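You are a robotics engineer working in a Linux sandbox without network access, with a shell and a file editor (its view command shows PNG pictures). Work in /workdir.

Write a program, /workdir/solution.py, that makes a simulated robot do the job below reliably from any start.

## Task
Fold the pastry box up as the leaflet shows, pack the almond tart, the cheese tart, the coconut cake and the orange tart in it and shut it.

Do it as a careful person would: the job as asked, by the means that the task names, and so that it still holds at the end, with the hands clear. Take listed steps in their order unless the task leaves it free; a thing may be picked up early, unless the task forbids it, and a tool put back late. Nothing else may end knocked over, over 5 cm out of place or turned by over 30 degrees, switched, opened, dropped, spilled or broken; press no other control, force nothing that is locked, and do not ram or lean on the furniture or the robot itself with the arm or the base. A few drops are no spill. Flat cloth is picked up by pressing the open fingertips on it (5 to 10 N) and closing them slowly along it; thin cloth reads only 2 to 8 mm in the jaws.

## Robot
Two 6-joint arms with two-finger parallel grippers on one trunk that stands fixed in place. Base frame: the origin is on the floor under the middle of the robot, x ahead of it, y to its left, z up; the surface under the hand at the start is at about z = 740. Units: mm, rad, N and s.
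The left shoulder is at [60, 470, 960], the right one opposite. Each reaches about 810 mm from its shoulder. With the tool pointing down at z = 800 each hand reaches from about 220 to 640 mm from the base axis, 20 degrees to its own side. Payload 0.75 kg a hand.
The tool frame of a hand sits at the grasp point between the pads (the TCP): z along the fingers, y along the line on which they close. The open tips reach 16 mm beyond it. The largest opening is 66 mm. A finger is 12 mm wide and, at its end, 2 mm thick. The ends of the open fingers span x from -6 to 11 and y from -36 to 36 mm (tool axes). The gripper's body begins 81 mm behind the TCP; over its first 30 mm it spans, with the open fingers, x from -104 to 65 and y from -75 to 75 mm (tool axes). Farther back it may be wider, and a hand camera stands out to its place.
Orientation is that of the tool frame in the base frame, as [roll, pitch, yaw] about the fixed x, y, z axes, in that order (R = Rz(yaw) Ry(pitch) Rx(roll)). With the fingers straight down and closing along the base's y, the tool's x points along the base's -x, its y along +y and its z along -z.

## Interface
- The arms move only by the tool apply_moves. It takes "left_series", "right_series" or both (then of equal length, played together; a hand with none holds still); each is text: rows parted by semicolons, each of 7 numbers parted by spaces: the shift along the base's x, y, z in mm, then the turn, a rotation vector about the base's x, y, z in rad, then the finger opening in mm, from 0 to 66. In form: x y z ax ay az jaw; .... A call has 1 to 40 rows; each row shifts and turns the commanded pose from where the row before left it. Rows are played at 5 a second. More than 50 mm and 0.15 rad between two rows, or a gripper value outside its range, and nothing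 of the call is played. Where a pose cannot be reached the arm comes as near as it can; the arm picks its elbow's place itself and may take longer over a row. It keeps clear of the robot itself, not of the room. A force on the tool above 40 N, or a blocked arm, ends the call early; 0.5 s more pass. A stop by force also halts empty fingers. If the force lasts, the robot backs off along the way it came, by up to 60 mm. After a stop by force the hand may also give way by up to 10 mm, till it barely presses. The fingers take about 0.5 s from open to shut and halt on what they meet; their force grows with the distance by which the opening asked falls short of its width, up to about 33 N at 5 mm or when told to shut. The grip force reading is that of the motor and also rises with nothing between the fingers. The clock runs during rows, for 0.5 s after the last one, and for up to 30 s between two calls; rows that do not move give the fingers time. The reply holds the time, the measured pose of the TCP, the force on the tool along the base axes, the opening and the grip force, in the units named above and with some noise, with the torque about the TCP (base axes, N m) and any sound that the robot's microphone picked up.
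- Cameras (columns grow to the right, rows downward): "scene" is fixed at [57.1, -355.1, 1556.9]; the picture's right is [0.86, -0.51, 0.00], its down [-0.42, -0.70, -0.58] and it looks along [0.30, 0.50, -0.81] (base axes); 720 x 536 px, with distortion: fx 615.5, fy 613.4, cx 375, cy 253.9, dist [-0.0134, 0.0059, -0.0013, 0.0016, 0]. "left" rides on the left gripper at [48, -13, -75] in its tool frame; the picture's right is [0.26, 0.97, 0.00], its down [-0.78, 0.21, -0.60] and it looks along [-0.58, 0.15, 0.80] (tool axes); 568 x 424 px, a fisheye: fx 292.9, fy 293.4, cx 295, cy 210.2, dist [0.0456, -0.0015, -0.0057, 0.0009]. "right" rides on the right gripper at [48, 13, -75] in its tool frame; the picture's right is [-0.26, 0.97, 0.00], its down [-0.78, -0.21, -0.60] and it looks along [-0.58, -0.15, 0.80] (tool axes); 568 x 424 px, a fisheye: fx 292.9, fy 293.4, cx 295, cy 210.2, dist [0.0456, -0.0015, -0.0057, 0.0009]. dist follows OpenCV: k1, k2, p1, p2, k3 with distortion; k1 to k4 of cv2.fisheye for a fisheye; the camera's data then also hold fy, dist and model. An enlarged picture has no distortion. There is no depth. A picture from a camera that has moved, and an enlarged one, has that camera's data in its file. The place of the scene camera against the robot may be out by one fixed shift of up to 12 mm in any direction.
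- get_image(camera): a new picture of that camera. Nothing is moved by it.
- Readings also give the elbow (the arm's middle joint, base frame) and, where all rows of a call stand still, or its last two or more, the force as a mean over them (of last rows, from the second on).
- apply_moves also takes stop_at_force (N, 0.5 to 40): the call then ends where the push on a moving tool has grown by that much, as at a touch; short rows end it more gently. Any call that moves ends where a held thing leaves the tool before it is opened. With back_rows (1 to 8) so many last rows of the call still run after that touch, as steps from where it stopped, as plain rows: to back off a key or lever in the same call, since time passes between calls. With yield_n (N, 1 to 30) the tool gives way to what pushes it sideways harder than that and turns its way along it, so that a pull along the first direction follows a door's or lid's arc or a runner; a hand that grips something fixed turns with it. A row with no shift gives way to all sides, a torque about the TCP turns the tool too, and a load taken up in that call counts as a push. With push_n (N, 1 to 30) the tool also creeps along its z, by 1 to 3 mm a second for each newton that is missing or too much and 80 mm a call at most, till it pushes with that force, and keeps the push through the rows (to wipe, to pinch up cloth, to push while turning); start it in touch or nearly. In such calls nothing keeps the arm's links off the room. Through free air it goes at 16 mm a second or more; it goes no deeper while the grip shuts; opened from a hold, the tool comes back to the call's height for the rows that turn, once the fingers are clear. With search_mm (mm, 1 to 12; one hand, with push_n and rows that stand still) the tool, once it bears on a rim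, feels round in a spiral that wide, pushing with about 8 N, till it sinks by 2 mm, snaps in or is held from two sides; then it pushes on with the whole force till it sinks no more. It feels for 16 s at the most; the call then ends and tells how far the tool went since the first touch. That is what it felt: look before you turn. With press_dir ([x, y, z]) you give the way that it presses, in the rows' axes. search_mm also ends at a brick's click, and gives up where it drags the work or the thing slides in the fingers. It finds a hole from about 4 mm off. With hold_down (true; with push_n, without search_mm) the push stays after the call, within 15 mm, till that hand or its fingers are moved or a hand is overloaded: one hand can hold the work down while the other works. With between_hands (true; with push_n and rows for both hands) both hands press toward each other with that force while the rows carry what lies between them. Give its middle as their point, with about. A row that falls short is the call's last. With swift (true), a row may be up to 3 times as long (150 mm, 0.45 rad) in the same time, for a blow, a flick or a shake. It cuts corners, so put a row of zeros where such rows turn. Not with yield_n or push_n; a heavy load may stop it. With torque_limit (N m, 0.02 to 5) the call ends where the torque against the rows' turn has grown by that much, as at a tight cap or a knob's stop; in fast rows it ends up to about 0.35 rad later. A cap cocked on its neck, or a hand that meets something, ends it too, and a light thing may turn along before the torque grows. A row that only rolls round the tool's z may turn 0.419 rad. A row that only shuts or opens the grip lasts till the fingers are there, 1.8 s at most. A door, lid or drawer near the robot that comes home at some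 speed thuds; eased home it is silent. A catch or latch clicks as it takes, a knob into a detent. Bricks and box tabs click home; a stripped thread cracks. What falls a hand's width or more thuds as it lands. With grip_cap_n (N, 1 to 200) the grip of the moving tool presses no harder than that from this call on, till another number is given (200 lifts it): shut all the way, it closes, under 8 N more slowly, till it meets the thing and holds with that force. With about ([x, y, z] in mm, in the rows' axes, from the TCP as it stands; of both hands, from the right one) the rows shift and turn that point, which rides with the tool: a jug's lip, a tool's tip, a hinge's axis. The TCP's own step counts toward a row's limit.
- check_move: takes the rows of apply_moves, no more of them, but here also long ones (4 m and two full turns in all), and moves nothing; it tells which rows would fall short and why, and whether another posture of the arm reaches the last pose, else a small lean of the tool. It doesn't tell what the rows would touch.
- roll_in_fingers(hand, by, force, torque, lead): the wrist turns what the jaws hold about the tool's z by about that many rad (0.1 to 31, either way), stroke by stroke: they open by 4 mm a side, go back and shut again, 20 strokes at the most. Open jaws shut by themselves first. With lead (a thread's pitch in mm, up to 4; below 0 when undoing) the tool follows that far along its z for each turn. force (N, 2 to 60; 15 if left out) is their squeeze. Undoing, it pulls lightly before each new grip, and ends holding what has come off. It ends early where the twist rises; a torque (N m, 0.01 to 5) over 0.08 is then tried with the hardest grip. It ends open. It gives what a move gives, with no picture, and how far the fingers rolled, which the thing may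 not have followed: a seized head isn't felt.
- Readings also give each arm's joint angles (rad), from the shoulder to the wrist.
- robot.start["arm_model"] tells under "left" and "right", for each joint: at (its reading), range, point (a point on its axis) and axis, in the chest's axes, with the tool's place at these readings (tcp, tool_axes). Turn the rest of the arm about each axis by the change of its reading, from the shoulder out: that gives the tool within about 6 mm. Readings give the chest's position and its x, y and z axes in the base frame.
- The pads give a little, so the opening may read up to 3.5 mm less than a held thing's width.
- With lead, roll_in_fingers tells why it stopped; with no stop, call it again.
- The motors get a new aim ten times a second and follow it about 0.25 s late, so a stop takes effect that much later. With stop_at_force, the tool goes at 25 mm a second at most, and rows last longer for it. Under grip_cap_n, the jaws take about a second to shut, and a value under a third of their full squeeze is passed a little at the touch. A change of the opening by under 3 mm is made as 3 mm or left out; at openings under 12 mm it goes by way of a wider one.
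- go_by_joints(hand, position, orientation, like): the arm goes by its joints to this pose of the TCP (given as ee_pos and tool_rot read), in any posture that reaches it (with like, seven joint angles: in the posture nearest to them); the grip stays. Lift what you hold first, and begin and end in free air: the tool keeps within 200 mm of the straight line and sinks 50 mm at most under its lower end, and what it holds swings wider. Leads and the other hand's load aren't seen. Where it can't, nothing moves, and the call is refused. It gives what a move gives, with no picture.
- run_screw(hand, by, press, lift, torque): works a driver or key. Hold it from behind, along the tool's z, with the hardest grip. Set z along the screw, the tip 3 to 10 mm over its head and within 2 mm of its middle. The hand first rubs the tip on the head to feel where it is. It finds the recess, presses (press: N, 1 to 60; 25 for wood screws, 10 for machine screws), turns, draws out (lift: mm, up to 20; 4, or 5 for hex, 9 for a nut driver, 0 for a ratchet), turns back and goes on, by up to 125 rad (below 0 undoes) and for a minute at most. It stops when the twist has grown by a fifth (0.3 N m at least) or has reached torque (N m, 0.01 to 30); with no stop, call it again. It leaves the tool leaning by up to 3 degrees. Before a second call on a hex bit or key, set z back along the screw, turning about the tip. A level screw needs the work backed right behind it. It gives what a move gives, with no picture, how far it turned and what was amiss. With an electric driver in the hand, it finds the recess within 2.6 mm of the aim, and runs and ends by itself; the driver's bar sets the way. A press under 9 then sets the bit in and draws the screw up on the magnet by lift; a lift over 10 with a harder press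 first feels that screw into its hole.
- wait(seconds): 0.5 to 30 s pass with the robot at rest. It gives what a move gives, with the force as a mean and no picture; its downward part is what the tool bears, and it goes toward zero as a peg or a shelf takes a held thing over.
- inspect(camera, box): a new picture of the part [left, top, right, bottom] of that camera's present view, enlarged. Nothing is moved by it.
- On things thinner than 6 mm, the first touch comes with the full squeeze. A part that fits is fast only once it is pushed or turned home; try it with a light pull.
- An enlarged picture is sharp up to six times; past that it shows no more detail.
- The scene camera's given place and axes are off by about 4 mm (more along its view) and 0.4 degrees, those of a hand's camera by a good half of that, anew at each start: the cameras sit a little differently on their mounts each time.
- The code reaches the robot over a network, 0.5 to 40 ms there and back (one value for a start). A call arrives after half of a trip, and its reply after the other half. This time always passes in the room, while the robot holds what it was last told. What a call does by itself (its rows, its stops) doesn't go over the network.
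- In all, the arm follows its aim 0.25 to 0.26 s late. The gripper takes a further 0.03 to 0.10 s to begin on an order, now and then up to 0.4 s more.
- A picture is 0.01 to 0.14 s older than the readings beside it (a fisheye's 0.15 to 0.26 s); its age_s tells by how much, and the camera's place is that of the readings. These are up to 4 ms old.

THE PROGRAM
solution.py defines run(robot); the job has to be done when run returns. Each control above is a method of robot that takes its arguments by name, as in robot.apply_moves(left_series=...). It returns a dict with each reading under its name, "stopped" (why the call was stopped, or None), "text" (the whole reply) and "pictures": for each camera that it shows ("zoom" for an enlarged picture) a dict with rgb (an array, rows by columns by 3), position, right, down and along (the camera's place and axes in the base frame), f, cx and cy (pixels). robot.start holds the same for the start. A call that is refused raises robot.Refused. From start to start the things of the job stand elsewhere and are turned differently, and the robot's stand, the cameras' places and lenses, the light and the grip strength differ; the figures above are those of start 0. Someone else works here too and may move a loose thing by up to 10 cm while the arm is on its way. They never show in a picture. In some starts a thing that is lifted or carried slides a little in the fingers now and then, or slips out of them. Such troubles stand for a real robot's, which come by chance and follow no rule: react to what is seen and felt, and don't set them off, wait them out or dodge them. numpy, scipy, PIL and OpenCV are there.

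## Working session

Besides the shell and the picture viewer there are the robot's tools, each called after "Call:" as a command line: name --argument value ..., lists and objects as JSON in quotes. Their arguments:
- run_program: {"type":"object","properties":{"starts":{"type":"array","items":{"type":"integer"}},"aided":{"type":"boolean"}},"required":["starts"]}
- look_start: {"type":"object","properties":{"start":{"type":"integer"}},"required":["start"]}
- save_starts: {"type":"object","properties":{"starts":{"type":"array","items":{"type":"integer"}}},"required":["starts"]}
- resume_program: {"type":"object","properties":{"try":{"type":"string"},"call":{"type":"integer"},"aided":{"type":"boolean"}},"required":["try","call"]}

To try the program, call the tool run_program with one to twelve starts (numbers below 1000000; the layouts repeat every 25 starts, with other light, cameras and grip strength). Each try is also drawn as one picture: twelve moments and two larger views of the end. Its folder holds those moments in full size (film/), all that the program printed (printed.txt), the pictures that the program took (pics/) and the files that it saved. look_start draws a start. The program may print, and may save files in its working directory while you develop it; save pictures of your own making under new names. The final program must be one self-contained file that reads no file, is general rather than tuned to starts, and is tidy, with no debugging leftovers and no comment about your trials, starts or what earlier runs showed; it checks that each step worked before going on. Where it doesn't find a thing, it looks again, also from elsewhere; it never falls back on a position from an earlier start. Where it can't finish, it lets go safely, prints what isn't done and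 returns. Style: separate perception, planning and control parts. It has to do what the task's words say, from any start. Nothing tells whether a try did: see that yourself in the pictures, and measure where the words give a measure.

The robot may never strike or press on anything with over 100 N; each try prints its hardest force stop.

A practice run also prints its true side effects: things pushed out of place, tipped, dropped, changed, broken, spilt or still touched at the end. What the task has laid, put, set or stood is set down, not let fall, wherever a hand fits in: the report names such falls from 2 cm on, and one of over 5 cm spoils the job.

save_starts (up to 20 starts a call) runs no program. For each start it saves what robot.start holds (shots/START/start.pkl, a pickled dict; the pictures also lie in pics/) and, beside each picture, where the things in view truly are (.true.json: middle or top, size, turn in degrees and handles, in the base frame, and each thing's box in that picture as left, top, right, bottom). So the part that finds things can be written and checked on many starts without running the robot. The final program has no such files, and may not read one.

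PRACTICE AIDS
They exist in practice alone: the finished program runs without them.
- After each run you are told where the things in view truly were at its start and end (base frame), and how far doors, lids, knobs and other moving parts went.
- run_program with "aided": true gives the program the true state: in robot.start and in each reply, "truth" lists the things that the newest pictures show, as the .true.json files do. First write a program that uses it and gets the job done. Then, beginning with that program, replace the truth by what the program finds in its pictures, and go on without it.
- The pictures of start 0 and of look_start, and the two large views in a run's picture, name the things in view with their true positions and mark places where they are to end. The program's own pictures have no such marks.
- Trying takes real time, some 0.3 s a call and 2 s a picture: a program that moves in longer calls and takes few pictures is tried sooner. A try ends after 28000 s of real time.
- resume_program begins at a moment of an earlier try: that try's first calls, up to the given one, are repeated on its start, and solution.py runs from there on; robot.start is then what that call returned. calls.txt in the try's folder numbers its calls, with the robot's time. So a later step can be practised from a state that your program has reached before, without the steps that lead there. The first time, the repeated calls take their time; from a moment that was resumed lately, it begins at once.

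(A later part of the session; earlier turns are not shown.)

Call:
run_program --starts '[102,104,106,110,112,114,116,118,121]'

```text
start 102: the program ran to its end; ended at 916 s after 467 calls; force stops 1, the hardest at 52 N; side effects: none; picture: runs/082_start102/film.png
truly, at the start (base frame, mm): pastry box middle [382.0, 119.0, 741.0], turned -63.0 degrees; almond tart middle [345.0, -190.0, 755.0], turned 0.0 degrees; pastry box inside top [386.0, 121.0, 743.0], turned -63.0 degrees; cheese tart middle [345.0, -280.0, 755.0], turned 40.0 degrees; coconut cake middle [445.0, -190.0, 755.0], turned 80.0 degrees; orange tart middle [445.0, -280.0, 755.0], turned 120.0 degrees; red staff t-shirt middle [438.0, -487.0, 784.0], its own corners (two of the hem, then the upper outer ends) [[429.0, -393.0, 744.0], [457.0, -497.0, 742.0], [308.0, -406.0, 752.0], [497.0, -417.0, 741.0]], the middle of its top edge [405.0, -598.0, 745.0], 12% lying open; small baking tray middle [395.0, -235.0, 745.0], turned -90.0 degrees; pastry box front wall middle [296.0, 76.0, 741.0], turned to 0.0 degrees (shut 90.0, open 0.0); pastry box right front ear middle [350.0, -31.0, 741.0], turned to -0.0 degrees (shut 90.0, open 0.0); pastry box right outer wall middle [438.0, 8.0, 741.0], turned to 0.0 degrees (shut 90.0, open 0.0); pastry box right wall top middle [453.0, -22.0, 741.0], turned to 0.0 degrees (shut 90.0, open 0.0); pastry box right inner wall middle [468.0, -52.0, 741.0], turned to 0.0 degrees (shut 90.0, open 0.0); pastry box back wall middle [469.0, 163.0, 741.0], turned to -0.0 degrees (shut 90.0, open 0.0); pastry box right back ear middle [521.0, 55.0, 741.0], turned to 0.0 degrees (shut 90.0, open 0.0); pastry box left front ear middle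 [243.0, 184.0, 741.0], turned to -0.0 degrees (shut 90.0, open 0.0)
truly, at the end (base frame, mm): pastry box middle [358.0, 252.0, 741.0], turned -84.0 degrees; almond tart middle [345.0, -190.0, 755.0], turned 0.0 degrees; pastry box inside top [362.0, 253.0, 743.0], turned -84.0 degrees; cheese tart middle [345.0, -280.0, 755.0], turned 40.0 degrees; coconut cake middle [445.0, -190.0, 755.0], turned 80.0 degrees; orange tart middle [445.0, -280.0, 755.0], turned 120.0 degrees; pastry box left inner wall middle [346.0, 354.0, 808.0], turned to 68.2 degrees (shut 90.0, open 0.0); pastry box left wall top middle [343.0, 382.0, 793.0], turned to 38.0 degrees (shut 90.0, open 0.0); pastry box left front ear middle [309.0, 339.0, 773.0], turned to 86.6 degrees (shut 90.0, open 0.0); pastry box left lid wing middle [428.0, 365.0, 868.0], turned to -0.0 degrees (shut 90.0, open 0.0); pastry box left outer wall middle [345.0, 364.0, 766.0], turned to 52.1 degrees (shut 90.0, open 0.0); pastry box tuck flap middle [451.0, 263.0, 957.0], turned to -0.0 degrees (shut 90.0, open 0.0); pastry box front wall middle [289.0, 245.0, 772.0], turned to 85.4 degrees (shut 90.0, open 0.0); pastry box left back ear middle [388.0, 345.0, 774.0], turned to 92.2 degrees (shut 90.0, open 0.0); pastry box lid middle [440.0, 261.0, 866.0], turned to 0.5 degrees (shut 90.0, open 0.0); pastry box back wall middle [428.0, 260.0, 772.0], turned to 82.5 degrees (shut 90.0, open 0.0)
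truly, parts that move: pastry box front wall turns from 90 (shut) to 0 (open) degrees: 0 at the start, 0 to 154 on the way, 85.4 at the end; pastry box right front ear turns from 90 (shut) to 0 (open) degrees: -0 at the start, -50.5 to 0.9 on the way, -17.6 at the end; pastry box right outer wall turns from 90 (shut) to 0 (open) degrees: 0 at the start, -2.4 to 1.3 on the way, 0.5 at the end; pastry box right wall top turns from 90 (shut) to 0 (open) degrees: 0 at the start, -0.3 to 0.6 on the way, -0.1 at the end; pastry box right inner wall turns from 90 (shut) to 0 (open) degrees: 0 at the start, 0 to 1.2 on the way, 0.1 at the end; pastry box back wall turns from 90 (shut) to 0 (open) degrees: -0 at the start, -0.2 to 143.9 on the way, 82.5 at the end; pastry box right back ear turns from 90 (shut) to 0 (open) degrees: 0 at the start, -17.4 to 0.4 on the way, -4.6 at the end; pastry box left front ear turns from 90 (shut) to 0 (open) degrees: -0 at the start, -50.8 to 145.6 on the way, 86.6 at the end
Trouble in squaring the back wall: the crease of the back stands at 82 degrees.
Trouble in folding the left side: the crease of the left outer stands at 49 degrees.
Trouble in folding the left side: the crease of the left outer stands at 49 degrees.
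Trouble in folding the left side: the crease of the left outer stands at 48 degrees.
Trouble in folding the left side: the crease of the left outer stands at 49 degrees.
Trouble in folding the left side: a move ended early (stopped in row 3 (left hand): the force on the tool passed its limit at 52 N (the readings are from after the stop); the commanded pose is now the measured one).
Not done: folding the left side, turning the box round, folding the right ears, folding the right side, folding the wings, folding the tuck, bringing the box to the tray, packing the almond tart, packing the cheese tart, packing the coconut cake, packing the orange tart, shutting the box.

start 104: the program ran to its end; ended at 1149 s after 646 calls; force stops 0; side effects: none; picture: runs/082_start104/film.png
truly, at the start (base frame, mm): pastry box middle [392.0, 252.0, 741.0], turned -56.0 degrees; almond tart middle [464.0, -199.0, 755.0], turned 134.0 degrees; pastry box inside top [396.0, 254.0, 743.0], turned -56.0 degrees; cheese tart middle [528.0, -137.0, 755.0], turned 174.0 degrees; coconut cake middle [394.0, -128.0, 755.0], turned -146.0 degrees; orange tart middle [458.0, -65.0, 755.0], turned -106.0 degrees; small baking tray middle [461.0, -132.0, 745.0], turned 44.0 degrees; red staff t-shirt middle [438.0, -387.0, 784.0], its own corners (two of the hem, then the upper outer ends) [[429.0, -293.0, 744.0], [457.0, -397.0, 742.0], [308.0, -306.0, 752.0], [497.0, -317.0, 741.0]], the middle of its top edge [405.0, -498.0, 745.0], 12% lying open; pastry box right front ear middle [379.0, 99.0, 741.0], turned to -0.0 degrees (shut 90.0, open 0.0); pastry box front wall middle [312.0, 198.0, 741.0], turned to 0.0 degrees (shut 90.0, open 0.0); pastry box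 right inner wall middle [498.0, 93.0, 741.0], turned to 0.0 degrees (shut 90.0, open 0.0); pastry box right wall top middle [480.0, 120.0, 741.0], turned to 0.0 degrees (shut 90.0, open 0.0); pastry box right outer wall middle [461.0, 149.0, 741.0], turned to 0.0 degrees (shut 90.0, open 0.0); pastry box left front ear middle [246.0, 299.0, 741.0], turned to -0.0 degrees (shut 90.0, open 0.0); pastry box left outer wall middle [324.0, 355.0, 741.0], turned to 0.0 degrees (shut 90.0, open 0.0); pastry box back wall middle [473.0, 306.0, 741.0], turned to -0.0 degrees (shut 90.0, open 0.0)
truly, at the end (base frame, mm): pastry box middle [332.0, 101.0, 741.0], turned -25.0 degrees; almond tart middle [351.0, 62.0, 754.0], turned 160.0 degrees; pastry box inside top [334.0, 105.0, 743.0], turned -25.0 degrees; orange tart middle [320.0, 146.0, 754.0], turned -95.0 degrees; red staff t-shirt middle [438.0, -387.0, 784.0], its own corners (two of the hem, then the upper outer ends) [[429.0, -293.0, 744.0], [457.0, -397.0, 742.0], [308.0, -306.0, 752.0], [497.0, -317.0, 741.0]], the middle of its top edge [405.0, -498.0, 745.0], 12% lying open
truly, parts that move: pastry box right front ear turns from 90 (shut) to 0 (open) degrees: -0 at the start, -29.4 to 150 on the way, 89.6 at the end; pastry box front wall turns from 90 (shut) to 0 (open) degrees: 0 at the start, 0 to 148.7 on the way, 89.1 at the end; pastry box right inner wall turns from 90 (shut) to 0 (open) degrees: 0 at the start, 0 to 110.1 on the way, 86.4 at the end; pastry box right wall top turns from 90 (shut) to 0 (open) degrees: 0 at the start, -0.4 to 99.1 on the way, 92.9 at the end; pastry box right outer wall turns from 90 (shut) to 0 (open) degrees: 0 at the start, -0.2 to 90.4 on the way, 89.6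 at the end; pastry box left front ear turns from 90 (shut) to 0 (open) degrees: -0 at the start, -30.8 to 145.9 on the way, 89.6 at the end; pastry box left outer wall turns from 90 (shut) to 0 (open) degrees: 0 at the start, 0 to 90.4 on the way, 89.6 at the end; pastry box back wall turns from 90 (shut) to 0 (open) degrees: -0 at the start, -0.5 to 145.6 on the way, 91.2 at the end
The box is folded, packed and shut.

start 106: the program ran to its end; ended at 1246 s after 701 calls; force stops 0; side effects: none; picture: runs/082_start106/film.png
truly, at the start (base frame, mm): pastry box middle [324.0, 266.0, 741.0], turned -90.0 degrees; almond tart middle [319.0, -83.0, 755.0], turned 23.0 degrees; pastry box inside top [328.0, 266.0, 743.0], turned -90.0 degrees; cheese tart middle [354.0, -167.0, 755.0], turned 63.0 degrees; coconut cake middle [412.0, -45.0, 755.0], turned 103.0 degrees; orange tart middle [446.0, -128.0, 755.0], turned 143.0 degrees; small baking tray middle [383.0, -106.0, 745.0], turned -67.0 degrees; pastry box back wall middle [421.0, 266.0, 741.0], turned to -0.0 degrees (shut 90.0, open 0.0); pastry box right inner wall middle [323.0, 75.0, 741.0], turned to 0.0 degrees (shut 90.0, open 0.0); pastry box right back ear middle [419.0, 146.0, 741.0], turned to 0.0 degrees (shut 90.0, open 0.0); pastry box lid middle [516.0, 266.0, 741.0], turned to 0.0 degrees (shut 90.0, open 0.0); pastry box right wall top middle [323.0, 109.0, 741.0], turned to 0.0 degrees (shut 90.0, open 0.0); pastry box right outer wall middle [323.0, 142.0, 741.0], turned to 0.0 degrees (shut 90.0, open 0.0); pastry box left back ear middle [420.0, 386.0, 741.0], turned to 0.0 degrees (shut 90.0, open 0.0); pastry box left outer wall middle [324.0, 390.0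, 741.0], turned to 0.0 degrees (shut 90.0, open 0.0); pastry box right lid wing middle [517.0, 161.0, 741.0], turned to 0.0 degrees (shut 90.0, open 0.0)
truly, at the end (base frame, mm): pastry box middle [306.0, 95.0, 741.0], turned 4.0 degrees; almond tart middle [339.0, 72.0, 754.0], turned 55.0 degrees; pastry box inside top [306.0, 99.0, 743.0], turned 4.0 degrees; orange tart middle [271.0, 125.0, 754.0], turned 165.0 degrees; red staff t-shirt middle [388.0, -387.0, 784.0], its own corners (two of the hem, then the upper outer ends) [[379.0, -293.0, 744.0], [407.0, -397.0, 742.0], [258.0, -306.0, 752.0], [447.0, -317.0, 741.0]], the middle of its top edge [355.0, -498.0, 745.0], 12% lying open
truly, parts that move: pastry box back wall turns from 90 (shut) to 0 (open) degrees: -0 at the start, -0.1 to 146.7 on the way, 91.2 at the end; pastry box right inner wall turns from 90 (shut) to 0 (open) degrees: 0 at the start, 0 to 106.9 on the way, 87 at the end; pastry box right back ear turns from 90 (shut) to 0 (open) degrees: 0 at the start, -25 to 144.8 on the way, 89.6 at the end; pastry box lid turns from 90 (shut) to 0 (open) degrees: 0 at the start, -34.2 to 90.9 on the way, 90.9 at the end; pastry box right wall top turns from 90 (shut) to 0 (open) degrees: 0 at the start, -0.2 to 99 on the way, 92.3 at the end; pastry box right outer wall turns from 90 (shut) to 0 (open) degrees: 0 at the start, -3.9 to 90.4 on the way, 89.6 at the end; pastry box left back ear turns from 90 (shut) to 0 (open) degrees: 0 at the start, -26.8 to 150.4 on the way, 89.6 at the end; pastry box left outer wall turns from 90 (shut) to 0 (open) degrees: 0 at the start, 0 to 90.4 on the way, 89.6 at the end
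The box is folded, packed and shut.

start 110: the program ran to its end; ended at 1192 s after 651 calls; force stops 0; side effects: none; picture: runs/082_start110/film.png
truly, at the start (base frame, mm): pastry box middle [317.0, 126.0, 741.0], turned -70.0 degrees; almond tart middle [247.0, -181.0, 755.0], turned 12.0 degrees; pastry box inside top [320.0, 127.0, 743.0], turned -70.0 degrees; cheese tart middle [265.0, -269.0, 755.0], turned 52.0 degrees; coconut cake middle [345.0, -160.0, 755.0], turned 92.0 degrees; orange tart middle [363.0, -248.0, 755.0], turned 132.0 degrees; small baking tray middle [305.0, -215.0, 745.0], turned -78.0 degrees; red staff t-shirt middle [388.0, -437.0, 784.0], its own corners (two of the hem, then the upper outer ends) [[379.0, -343.0, 744.0], [407.0, -447.0, 742.0], [258.0, -356.0, 752.0], [447.0, -367.0, 741.0]], the middle of its top edge [355.0, -548.0, 745.0], 12% lying open; pastry box front wall middle [226.0, 93.0, 741.0], turned to 0.0 degrees (shut 90.0, open 0.0); pastry box right front ear middle [267.0, -20.0, 741.0], turned to -0.0 degrees (shut 90.0, open 0.0); pastry box right outer wall middle [359.0, 9.0, 741.0], turned to 0.0 degrees (shut 90.0, open 0.0); pastry box right inner wall middle [381.0, -54.0, 741.0], turned to 0.0 degrees (shut 90.0, open 0.0); pastry box right wall top middle [370.0, -23.0, 741.0], turned to 0.0 degrees (shut 90.0, open 0.0); pastry box back wall middle [408.0, 158.0, 741.0], turned to -0.0 degrees (shut 90.0, open 0.0); pastry box right back ear middle [447.0, 45.0, 741.0], turned to 0.0 degrees (shut 90.0, open 0.0); pastry box left front ear middle [186.0, 206.0, 741.0], turned to -0.0 degrees (shut 90.0, open 0.0)
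truly, at the end (base frame, mm): pastry box middle [325.0, 73.0, 741.0], turned 0.0 degrees; almond tart middle [357.0, 48.0, 754.0], turned -83.0 degrees; pastry box inside top [325.0, 77.0, 743.0], turned 0.0 degrees; cheese tart middle [293.0, 50.0, 754.0], turned -17.0 degrees; red staff t-shirt middle [388.0, -437.0, 784.0], its own corners (two of the hem, then the upper outer ends) [[379.0, -343.0, 744.0], [407.0, -447.0, 742.0], [258.0, -356.0, 752.0], [447.0, -367.0, 741.0]], the middle of its top edge [355.0, -548.0, 745.0], 12% lying open; small baking tray middle [305.0, -215.0, 745.0], turned -78.0 degrees
truly, parts that move: pastry box front wall turns from 90 (shut) to 0 (open) degrees: 0 at the start, 0 to 149.4 on the way, 89.3 at the end; pastry box right front ear turns from 90 (shut) to 0 (open) degrees: -0 at the start, -33 to 144 on the way, 89.6 at the end; pastry box right outer wall turns from 90 (shut) to 0 (open) degrees: 0 at the start, -1.5 to 90.4 on the way, 89.6 at the end; pastry box right inner wall turns from 90 (shut) to 0 (open) degrees: 0 at the start, 0 to 109.2 on the way, 86.4 at the end; pastry box right wall top turns from 90 (shut) to 0 (open) degrees: 0 at the start, -0.5 to 99.4 on the way, 92.9 at the end; pastry box back wall turns from 90 (shut) to 0 (open) degrees: -0 at the start, -0 to 155 on the way, 91.1 at the end; pastry box right back ear turns from 90 (shut) to 0 (open) degrees: 0 at the start, -54.8 to 153 on the way, 89.6 at the end; pastry box left front ear turns from 90 (shut) to 0 (open) degrees: -0 at the start, -34.2 to 148.9 on the way, 89.6 at the end
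The box is folded, packed and shut.

start 112: the program ran to its end; ended at 1171 s after 661 calls; force stops 0; side effects: none; picture: runs/082_start112/film.png
truly, at the start (base frame, mm): pastry box middle [370.0, 218.0, 741.0], turned -67.0 degrees; almond tart middle [325.0, -68.0, 755.0], turned -4.0 degrees; pastry box inside top [374.0, 219.0, 743.0], turned -67.0 degrees; cheese tart middle [319.0, -157.0, 755.0], turned 36.0 degrees; coconut cake middle [425.0, -74.0, 755.0], turned 76.0 degrees; orange tart middle [419.0, -164.0, 755.0], turned 116.0 degrees; pastry box back wall middle [460.0, 255.0, 741.0], turned to -0.0 degrees (shut 90.0, open 0.0); pastry box right outer wall middle [418.0, 103.0, 741.0], turned to 0.0 degrees (shut 90.0, open 0.0); pastry box front wall middle [281.0, 180.0, 741.0], turned to 0.0 degrees (shut 90.0, open 0.0); pastry box right back ear middle [505.0, 144.0, 741.0], turned to 0.0 degrees (shut 90.0, open 0.0); pastry box right wall top middle [431.0, 72.0, 741.0], turned to 0.0 degrees (shut 90.0, open 0.0); pastry box right front ear middle [328.0, 70.0, 741.0], turned to -0.0 degrees (shut 90.0, open 0.0); pastry box left outer wall middle [322.0, 332.0, 741.0], turned to 0.0 degrees (shut 90.0, open 0.0); pastry box left back ear middle [412.0, 365.0, 741.0], turned to 0.0 degrees (shut 90.0, open 0.0); pastry box right inner wall middle [444.0, 41.0, 741.0], turned to 0.0 degrees (shut 90.0, open 0.0); pastry box lid middle [547.0, 292.0, 741.0], turned to 0.0 degrees (shut 90.0, open 0.0)
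truly, at the end (base frame, mm): pastry box middle [318.0, 89.0, 741.0], turned -5.0 degrees; almond tart middle [287.0, 126.0, 754.0], turned -6.0 degrees; pastry box inside top [319.0, 93.0, 743.0], turned -5.0 degrees; cheese tart middle [281.0, 68.0, 754.0], turned 79.0 degrees; red staff t-shirt middle [438.0, -387.0, 784.0], its own corners (two of the hem, then the upper outer ends) [[429.0, -293.0, 744.0], [457.0, -397.0, 742.0], [308.0, -306.0, 752.0], [497.0, -317.0, 741.0]], the middle of its top edge [405.0, -498.0, 745.0], 12% lying open
truly, parts that move: pastry box back wall turns from 90 (shut) to 0 (open) degrees: -0 at the start, -0.3 to 148.5 on the way, 91.1 at the end; pastry box right outer wall turns from 90 (shut) to 0 (open) degrees: 0 at the start, -0.4 to 90.4 on the way, 89.6 at the end; pastry box front wall turns from 90 (shut) to 0 (open) degrees: 0 at the start, 0 to 148.9 on the way, 89.3 at the end; pastry box right back ear turns from 90 (shut) to 0 (open) degrees: 0 at the start, -29.7 to 149.1 on the way, 89.6 at the end; pastry box right wall top turns from 90 (shut) to 0 (open) degrees: 0 at the start, -0.2 to 99.2 on the way, 93.2 at the end; pastry box right front ear turns from 90 (shut) to 0 (open) degrees: -0 at the start, -30.7 to 147.3 on the way, 89.6 at the end; pastry box left outer wall turns from 90 (shut) to 0 (open) degrees: 0 at the start, 0 to 90.3 on the way, 89.6 at the end; pastry box left back ear turns from 90 (shut) to 0 (open) degrees: 0 at the start, -30.8 to 151 on the way, 89.6 at the end
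The box is folded, packed and shut.

start 114: the program ran to its end; ended at 1306 s after 725 calls; force stops 0; side effects: none; picture: runs/082_start114/film.png
truly, at the start (base frame, mm): pastry box middle [307.0, 248.0, 741.0], turned -121.0 degrees; almond tart middle [331.0, -102.0, 755.0], turned 0.0 degrees; pastry box inside top [310.0, 246.0, 743.0], turned -121.0 degrees; cheese tart middle [331.0, -192.0, 755.0], turned 40.0 degrees; coconut cake middle [431.0, -102.0, 755.0], turned 80.0 degrees; orange tart middle [431.0, -192.0, 755.0], turned 120.0 degrees; small baking tray middle [381.0, -147.0, 745.0], turned -90.0 degrees; pastry box back wall middle [390.0, 198.0, 741.0], turned to -0.0 degrees (shut 90.0, open 0.0); pastry box lid middle [472.0, 149.0, 741.0], turned to 0.0 degrees (shut 90.0, open 0.0); pastry box right back ear middle [327.0, 96.0, 741.0], turned to 0.0 degrees (shut 90.0, open 0.0); pastry box right lid wing middle [419.0, 58.0, 741.0], turned to 0.0 degrees (shut 90.0, open 0.0); pastry box right outer wall middle [243.0, 142.0, 741.0], turned to 0.0 degrees (shut 90.0, open 0.0); pastry box left back ear middle [450.0, 302.0, 741.0], turned to 0.0 degrees (shut 90.0, open 0.0); pastry box left lid wing middle [527.0, 238.0, 741.0], turned to 0.0 degrees (shut 90.0, open 0.0); pastry box right wall top middle [226.0, 113.0, 741.0], turned to 0.0 degrees (shut 90.0, open 0.0); pastry box tuck flap middle [550.0, 102.0, 741.0], turned to -0.0 degrees (shut 90.0, open 0.0)
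truly, at the end (base frame, mm): pastry box middle [327.0, 68.0, 741.0], turned -1.0 degrees; almond tart middle [291.0, 104.0, 754.0], turned 7.0 degrees; pastry box inside top [327.0, 72.0, 743.0], turned -1.0 degrees; cheese tart middle [292.0, 47.0, 754.0], turned 86.0 degrees; orange tart middle [358.0, 44.0, 754.0], turned 162.0 degrees; red staff t-shirt middle [388.0, -387.0, 784.0], its own corners (two of the hem, then the upper outer ends) [[379.0, -293.0, 744.0], [407.0, -397.0, 742.0], [258.0, -306.0, 752.0], [447.0, -317.0, 741.0]], the middle of its top edge [355.0, -498.0, 745.0], 12% lying open; small baking tray middle [381.0, -147.0, 745.0], turned -90.0 degrees
truly, parts that move: pastry box back wall turns from 90 (shut) to 0 (open) degrees: -0 at the start, -0 to 152.4 on the way, 91.2 at the end; pastry box lid turns from 90 (shut) to 0 (open) degrees: 0 at the start, -36.8 to 90.9 on the way, 90.9 at the end; pastry box right back ear turns from 90 (shut) to 0 (open) degrees: 0 at the start, -45.8 to 148.6 on the way, 89.6 at the end; pastry box right lid wing turns from 90 (shut) to 0 (open) degrees: 0 at the start, 0 to 158.9 on the way, 95 at the end; pastry box right outer wall turns from 90 (shut) to 0 (open) degrees: 0 at the start, -0.2 to 90.4 on the way, 89.6 at the end; pastry box left back ear turns from 90 (shut) to 0 (open) degrees: 0 at the start, -46.2 to 150 on the way, 89.6 at the end; pastry box left lid wing turns from 90 (shut) to 0 (open) degrees: 0 at the start, 0 to 153.3 on the way, 91.1 at the end; pastry box right wall top turns from 90 (shut) to 0 (open) degrees: 0 at the start, -0.2 to 99.3 on the way, 93.1 at the end
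Trouble in folding the wings: the crease of the right wing stands at 77 degrees.
Trouble in packing the almond tart: the pastry is no longer where it was.
Trouble in packing the coconut cake: a move ended early (stopped in row 7 (right hand): the held thing left the tool; the commanded pose is now the measured one).
The box is folded, packed and shut.

start 116: the program ran to its end; ended at 1198 s after 660 calls; force stops 0; side effects: none; picture: runs/082_start116/film.png
truly, at the start (base frame, mm): pastry box middle [320.0, 123.0, 741.0], turned -83.0 degrees; almond tart middle [280.0, -298.0, 755.0], turned 96.0 degrees; pastry box inside top [324.0, 124.0, 743.0], turned -83.0 degrees; cheese tart middle [370.0, -289.0, 755.0], turned 136.0 degrees; coconut cake middle [270.0, -198.0, 755.0], turned 176.0 degrees; orange tart middle [359.0, -189.0, 755.0], turned -144.0 degrees; small baking tray middle [320.0, -244.0, 745.0], turned 6.0 degrees; pastry box right outer wall middle [335.0, 0.0, 741.0], turned to 0.0 degrees (shut 90.0, open 0.0); pastry box right wall top middle [339.0, -34.0, 741.0], turned to 0.0 degrees (shut 90.0, open 0.0); pastry box right back ear middle [429.0, 16.0, 741.0], turned to 0.0 degrees (shut 90.0, open 0.0); red staff t-shirt middle [388.0, -487.0, 784.0], its own corners (two of the hem, then the upper outer ends) [[379.0, -393.0, 744.0], [407.0, -497.0, 742.0], [258.0, -406.0, 752.0], [447.0, -417.0, 741.0]], the middle of its top edge [355.0, -598.0, 745.0], 12% lying open; pastry box back wall middle [417.0, 135.0, 741.0], turned to -0.0 degrees (shut 90.0, open 0.0); pastry box right inner wall middle [343.0, -67.0, 741.0], turned to 0.0 degrees (shut 90.0, open 0.0); pastry box right front ear middle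 [239.0, -7.0, 741.0], turned to -0.0 degrees (shut 90.0, open 0.0); pastry box front wall middle [224.0, 112.0, 741.0], turned to 0.0 degrees (shut 90.0, open 0.0); pastry box right lid wing middle [525.0, 42.0, 741.0], turned to 0.0 degrees (shut 90.0, open 0.0)
truly, at the end (base frame, mm): pastry box middle [330.0, 69.0, 741.0], turned 0.0 degrees; almond tart middle [295.0, 41.0, 754.0], turned 62.0 degrees; pastry box inside top [329.0, 73.0, 743.0], turned 0.0 degrees; coconut cake middle [360.0, 45.0, 754.0], turned 118.0 degrees; red staff t-shirt middle [388.0, -487.0, 784.0], its own corners (two of the hem, then the upper outer ends) [[379.0, -393.0, 744.0], [407.0, -497.0, 742.0], [258.0, -406.0, 752.0], [447.0, -417.0, 741.0]], the middle of its top edge [355.0, -598.0, 745.0], 12% lying open; small baking tray middle [320.0, -244.0, 745.0], turned 6.0 degrees
truly, parts that move: pastry box right outer wall turns from 90 (shut) to 0 (open) degrees: 0 at the start, -1 to 90.4 on the way, 89.6 at the end; pastry box right wall top turns from 90 (shut) to 0 (open) degrees: 0 at the start, -0.2 to 99.3 on the way, 93 at the end; pastry box right back ear turns from 90 (shut) to 0 (open) degrees: 0 at the start, -46.4 to 148.7 on the way, 89.6 at the end; pastry box back wall turns from 90 (shut) to 0 (open) degrees: -0 at the start, -0 to 152.6 on the way, 91.2 at the end; pastry box right inner wall turns from 90 (shut) to 0 (open) degrees: 0 at the start, 0 to 110.4 on the way, 86.4 at the end; pastry box right front ear turns from 90 (shut) to 0 (open) degrees: -0 at the start, -27.8 to 147.8 on the way, 89.6 at the end; pastry box front wall turns from 90 (shut) to 0 (open) degrees: 0 at the start, 0 to 148.2 on the way, 89.2 at the end; pastry box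 right lid wing turns from 90 (shut) to 0 (open) degrees: 0 at the start, -0.3 to 158.8 on the way, 94.6 at the end
The box is folded, packed and shut.

start 118: the program ran to its end; ended at 1243 s after 687 calls; force stops 0; side effects: none; picture: runs/082_start118/film.png
truly, at the start (base frame, mm): pastry box middle [337.0, 141.0, 741.0], turned -116.0 degrees; almond tart middle [423.0, -168.0, 755.0], turned -66.0 degrees; pastry box inside top [341.0, 139.0, 743.0], turned -116.0 degrees; cheese tart middle [341.0, -204.0, 755.0], turned -26.0 degrees; coconut cake middle [463.0, -260.0, 755.0], turned 14.0 degrees; orange tart middle [381.0, -296.0, 755.0], turned 54.0 degrees; red staff t-shirt middle [388.0, -487.0, 784.0], its own corners (two of the hem, then the upper outer ends) [[379.0, -393.0, 744.0], [407.0, -497.0, 742.0], [258.0, -406.0, 752.0], [447.0, -417.0, 741.0]], the middle of its top edge [355.0, -598.0, 745.0], 12% lying open; pastry box right outer wall middle [282.0, 30.0, 741.0], turned to 0.0 degrees (shut 90.0, open 0.0); pastry box back wall middle [424.0, 98.0, 741.0], turned to -0.0 degrees (shut 90.0, open 0.0); pastry box right back ear middle [370.0, -9.0, 741.0], turned to 0.0 degrees (shut 90.0, open 0.0); pastry box right wall top middle [267.0, -1.0, 741.0], turned to 0.0 degrees (shut 90.0, open 0.0); small baking tray middle [402.0, -232.0, 745.0], turned -156.0 degrees; pastry box front wall middle [250.0, 184.0, 741.0], turned to 0.0 degrees (shut 90.0, open 0.0); pastry box right front ear middle [198.0, 76.0, 741.0], turned to -0.0 degrees (shut 90.0, open 0.0); pastry box right inner wall middle [253.0, -31.0, 741.0], turned to 0.0 degrees (shut 90.0, open 0.0); pastry box left outer wall middle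 [392.0, 252.0, 741.0], turned to 0.0 degrees (shut 90.0, open 0.0)
truly, at the end (base frame, mm): pastry box middle [323.0, 61.0, 741.0], turned 1.0 degrees; almond tart middle [286.0, 96.0, 754.0], turned 40.0 degrees; pastry box inside top [323.0, 65.0, 743.0], turned 1.0 degrees; coconut cake middle [353.0, 96.0, 754.0], turned 23.0 degrees; orange tart middle [286.0, 35.0, 754.0], turned 102.0 degrees; red staff t-shirt middle [388.0, -487.0, 784.0], its own corners (two of the hem, then the upper outer ends) [[379.0, -393.0, 744.0], [407.0, -497.0, 742.0], [258.0, -406.0, 752.0], [447.0, -417.0, 741.0]], the middle of its top edge [355.0, -598.0, 745.0], 12% lying open; small baking tray middle [402.0, -232.0, 745.0], turned -156.0 degrees
truly, parts that move: pastry box right outer wall turns from 90 (shut) to 0 (open) degrees: 0 at the start, -2.6 to 90.4 on the way, 89.6 at the end; pastry box back wall turns from 90 (shut) to 0 (open) degrees: -0 at the start, -0 to 151.8 on the way, 91.3 at the end; pastry box right back ear turns from 90 (shut) to 0 (open) degrees: 0 at the start, -43.4 to 150 on the way, 89.6 at the end; pastry box right wall top turns from 90 (shut) to 0 (open) degrees: 0 at the start, -0.2 to 99.4 on the way, 93.3 at the end; pastry box front wall turns from 90 (shut) to 0 (open) degrees: 0 at the start, 0 to 151.2 on the way, 89.1 at the end; pastry box right front ear turns from 90 (shut) to 0 (open) degrees: -0 at the start, -40.2 to 148.1 on the way, 89.6 at the end; pastry box right inner wall turns from 90 (shut) to 0 (open) degrees: 0 at the start, 0 to 109.6 on the way, 86 at the end; pastry box left outer wall turns from 90 (shut) to 0 (open) degrees: 0 at the start, 0 to 90.4 on the way, 89.6 at the end
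Trouble in packing the almond tart: the pastry is no longer where it was.
The box is folded, packed and shut.

start 121: the program ran to its end; ended at 1154 s after 643 calls; force stops 0; side effects: none; picture: runs/082_start121/film.png
truly, at the start (base frame, mm): pastry box middle [354.0, 265.0, 741.0], turned -115.0 degrees; almond tart middle [426.0, -189.0, 755.0], turned 177.0 degrees; pastry box inside top [358.0, 263.0, 743.0], turned -115.0 degrees; cheese tart middle [431.0, -100.0, 755.0], turned -143.0 degrees; coconut cake middle [326.0, -184.0, 755.0], turned -103.0 degrees; orange tart middle [331.0, -94.0, 755.0], turned -63.0 degrees; pastry box back wall middle [442.0, 224.0, 741.0], turned to -0.0 degrees (shut 90.0, open 0.0); pastry box right outer wall middle [301.0, 153.0, 741.0], turned to 0.0 degrees (shut 90.0, open 0.0); pastry box front wall middle [267.0, 306.0, 741.0], turned to 0.0 degrees (shut 90.0, open 0.0); pastry box right back ear middle [390.0, 116.0, 741.0], turned to 0.0 degrees (shut 90.0, open 0.0); pastry box right wall top middle [287.0, 122.0, 741.0], turned to 0.0 degrees (shut 90.0, open 0.0); pastry box right front ear middle [217.0, 197.0, 741.0], turned to -0.0 degrees (shut 90.0, open 0.0); pastry box left outer wall middle [407.0, 377.0, 741.0], turned to 0.0 degrees (shut 90.0, open 0.0); pastry box right inner wall middle [273.0, 92.0, 741.0], turned to 0.0 degrees (shut 90.0, open 0.0); small baking tray middle [378.0, -142.0, 745.0], turned 87.0 degrees; pastry box left back ear middle [492.0, 333.0, 741.0], turned to 0.0 degrees (shut 90.0, open 0.0)
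truly, at the end (base frame, mm): pastry box middle [330.0, 67.0, 741.0], turned 0.0 degrees; almond tart middle [360.0, 43.0, 754.0], turned -131.0 degrees; pastry box inside top [330.0, 71.0, 743.0], turned 0.0 degrees; cheese tart middle [362.0, 100.0, 754.0], turned -154.0 degrees; coconut cake middle [294.0, 45.0, 754.0], turned -54.0 degrees; orange tart middle [299.0, 103.0, 754.0], turned -59.0 degrees; red staff t-shirt middle [438.0, -387.0, 784.0], its own corners (two of the hem, then the upper outer ends) [[429.0, -293.0, 744.0], [457.0, -397.0, 742.0], [308.0, -306.0, 752.0], [497.0, -317.0, 741.0]], the middle of its top edge [405.0, -498.0, 745.0], 12% lying open; small baking tray middle [378.0, -142.0, 745.0], turned 87.0 degrees
truly, parts that move: pastry box back wall turns from 90 (shut) to 0 (open) degrees: -0 at the start, -0.1 to 154 on the way, 91.2 at the end; pastry box right outer wall turns from 90 (shut) to 0 (open) degrees: 0 at the start, -1.7 to 90.3 on the way, 89.6 at the end; pastry box front wall turns from 90 (shut) to 0 (open) degrees: 0 at the start, -0.1 to 151.2 on the way, 89.2 at the end; pastry box right back ear turns from 90 (shut) to 0 (open) degrees: 0 at the start, -51.3 to 148.3 on the way, 89.6 at the end; pastry box right wall top turns from 90 (shut) to 0 (open) degrees: 0 at the start, -0.2 to 99.2 on the way, 93.1 at the end; pastry box right front ear turns from 90 (shut) to 0 (open) degrees: -0 at the start, -40.2 to 144.7 on the way, 89.6 at the end; pastry box left outer wall turns from 90 (shut) to 0 (open) degrees: 0 at the start, 0 to 90.4 on the way, 89.6 at the end; pastry box right inner wall turns from 90 (shut) to 0 (open) degrees: 0 at the start, 0 to 106.7 on the way, 86.2 at the end
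The box is folded, packed and shut.
```

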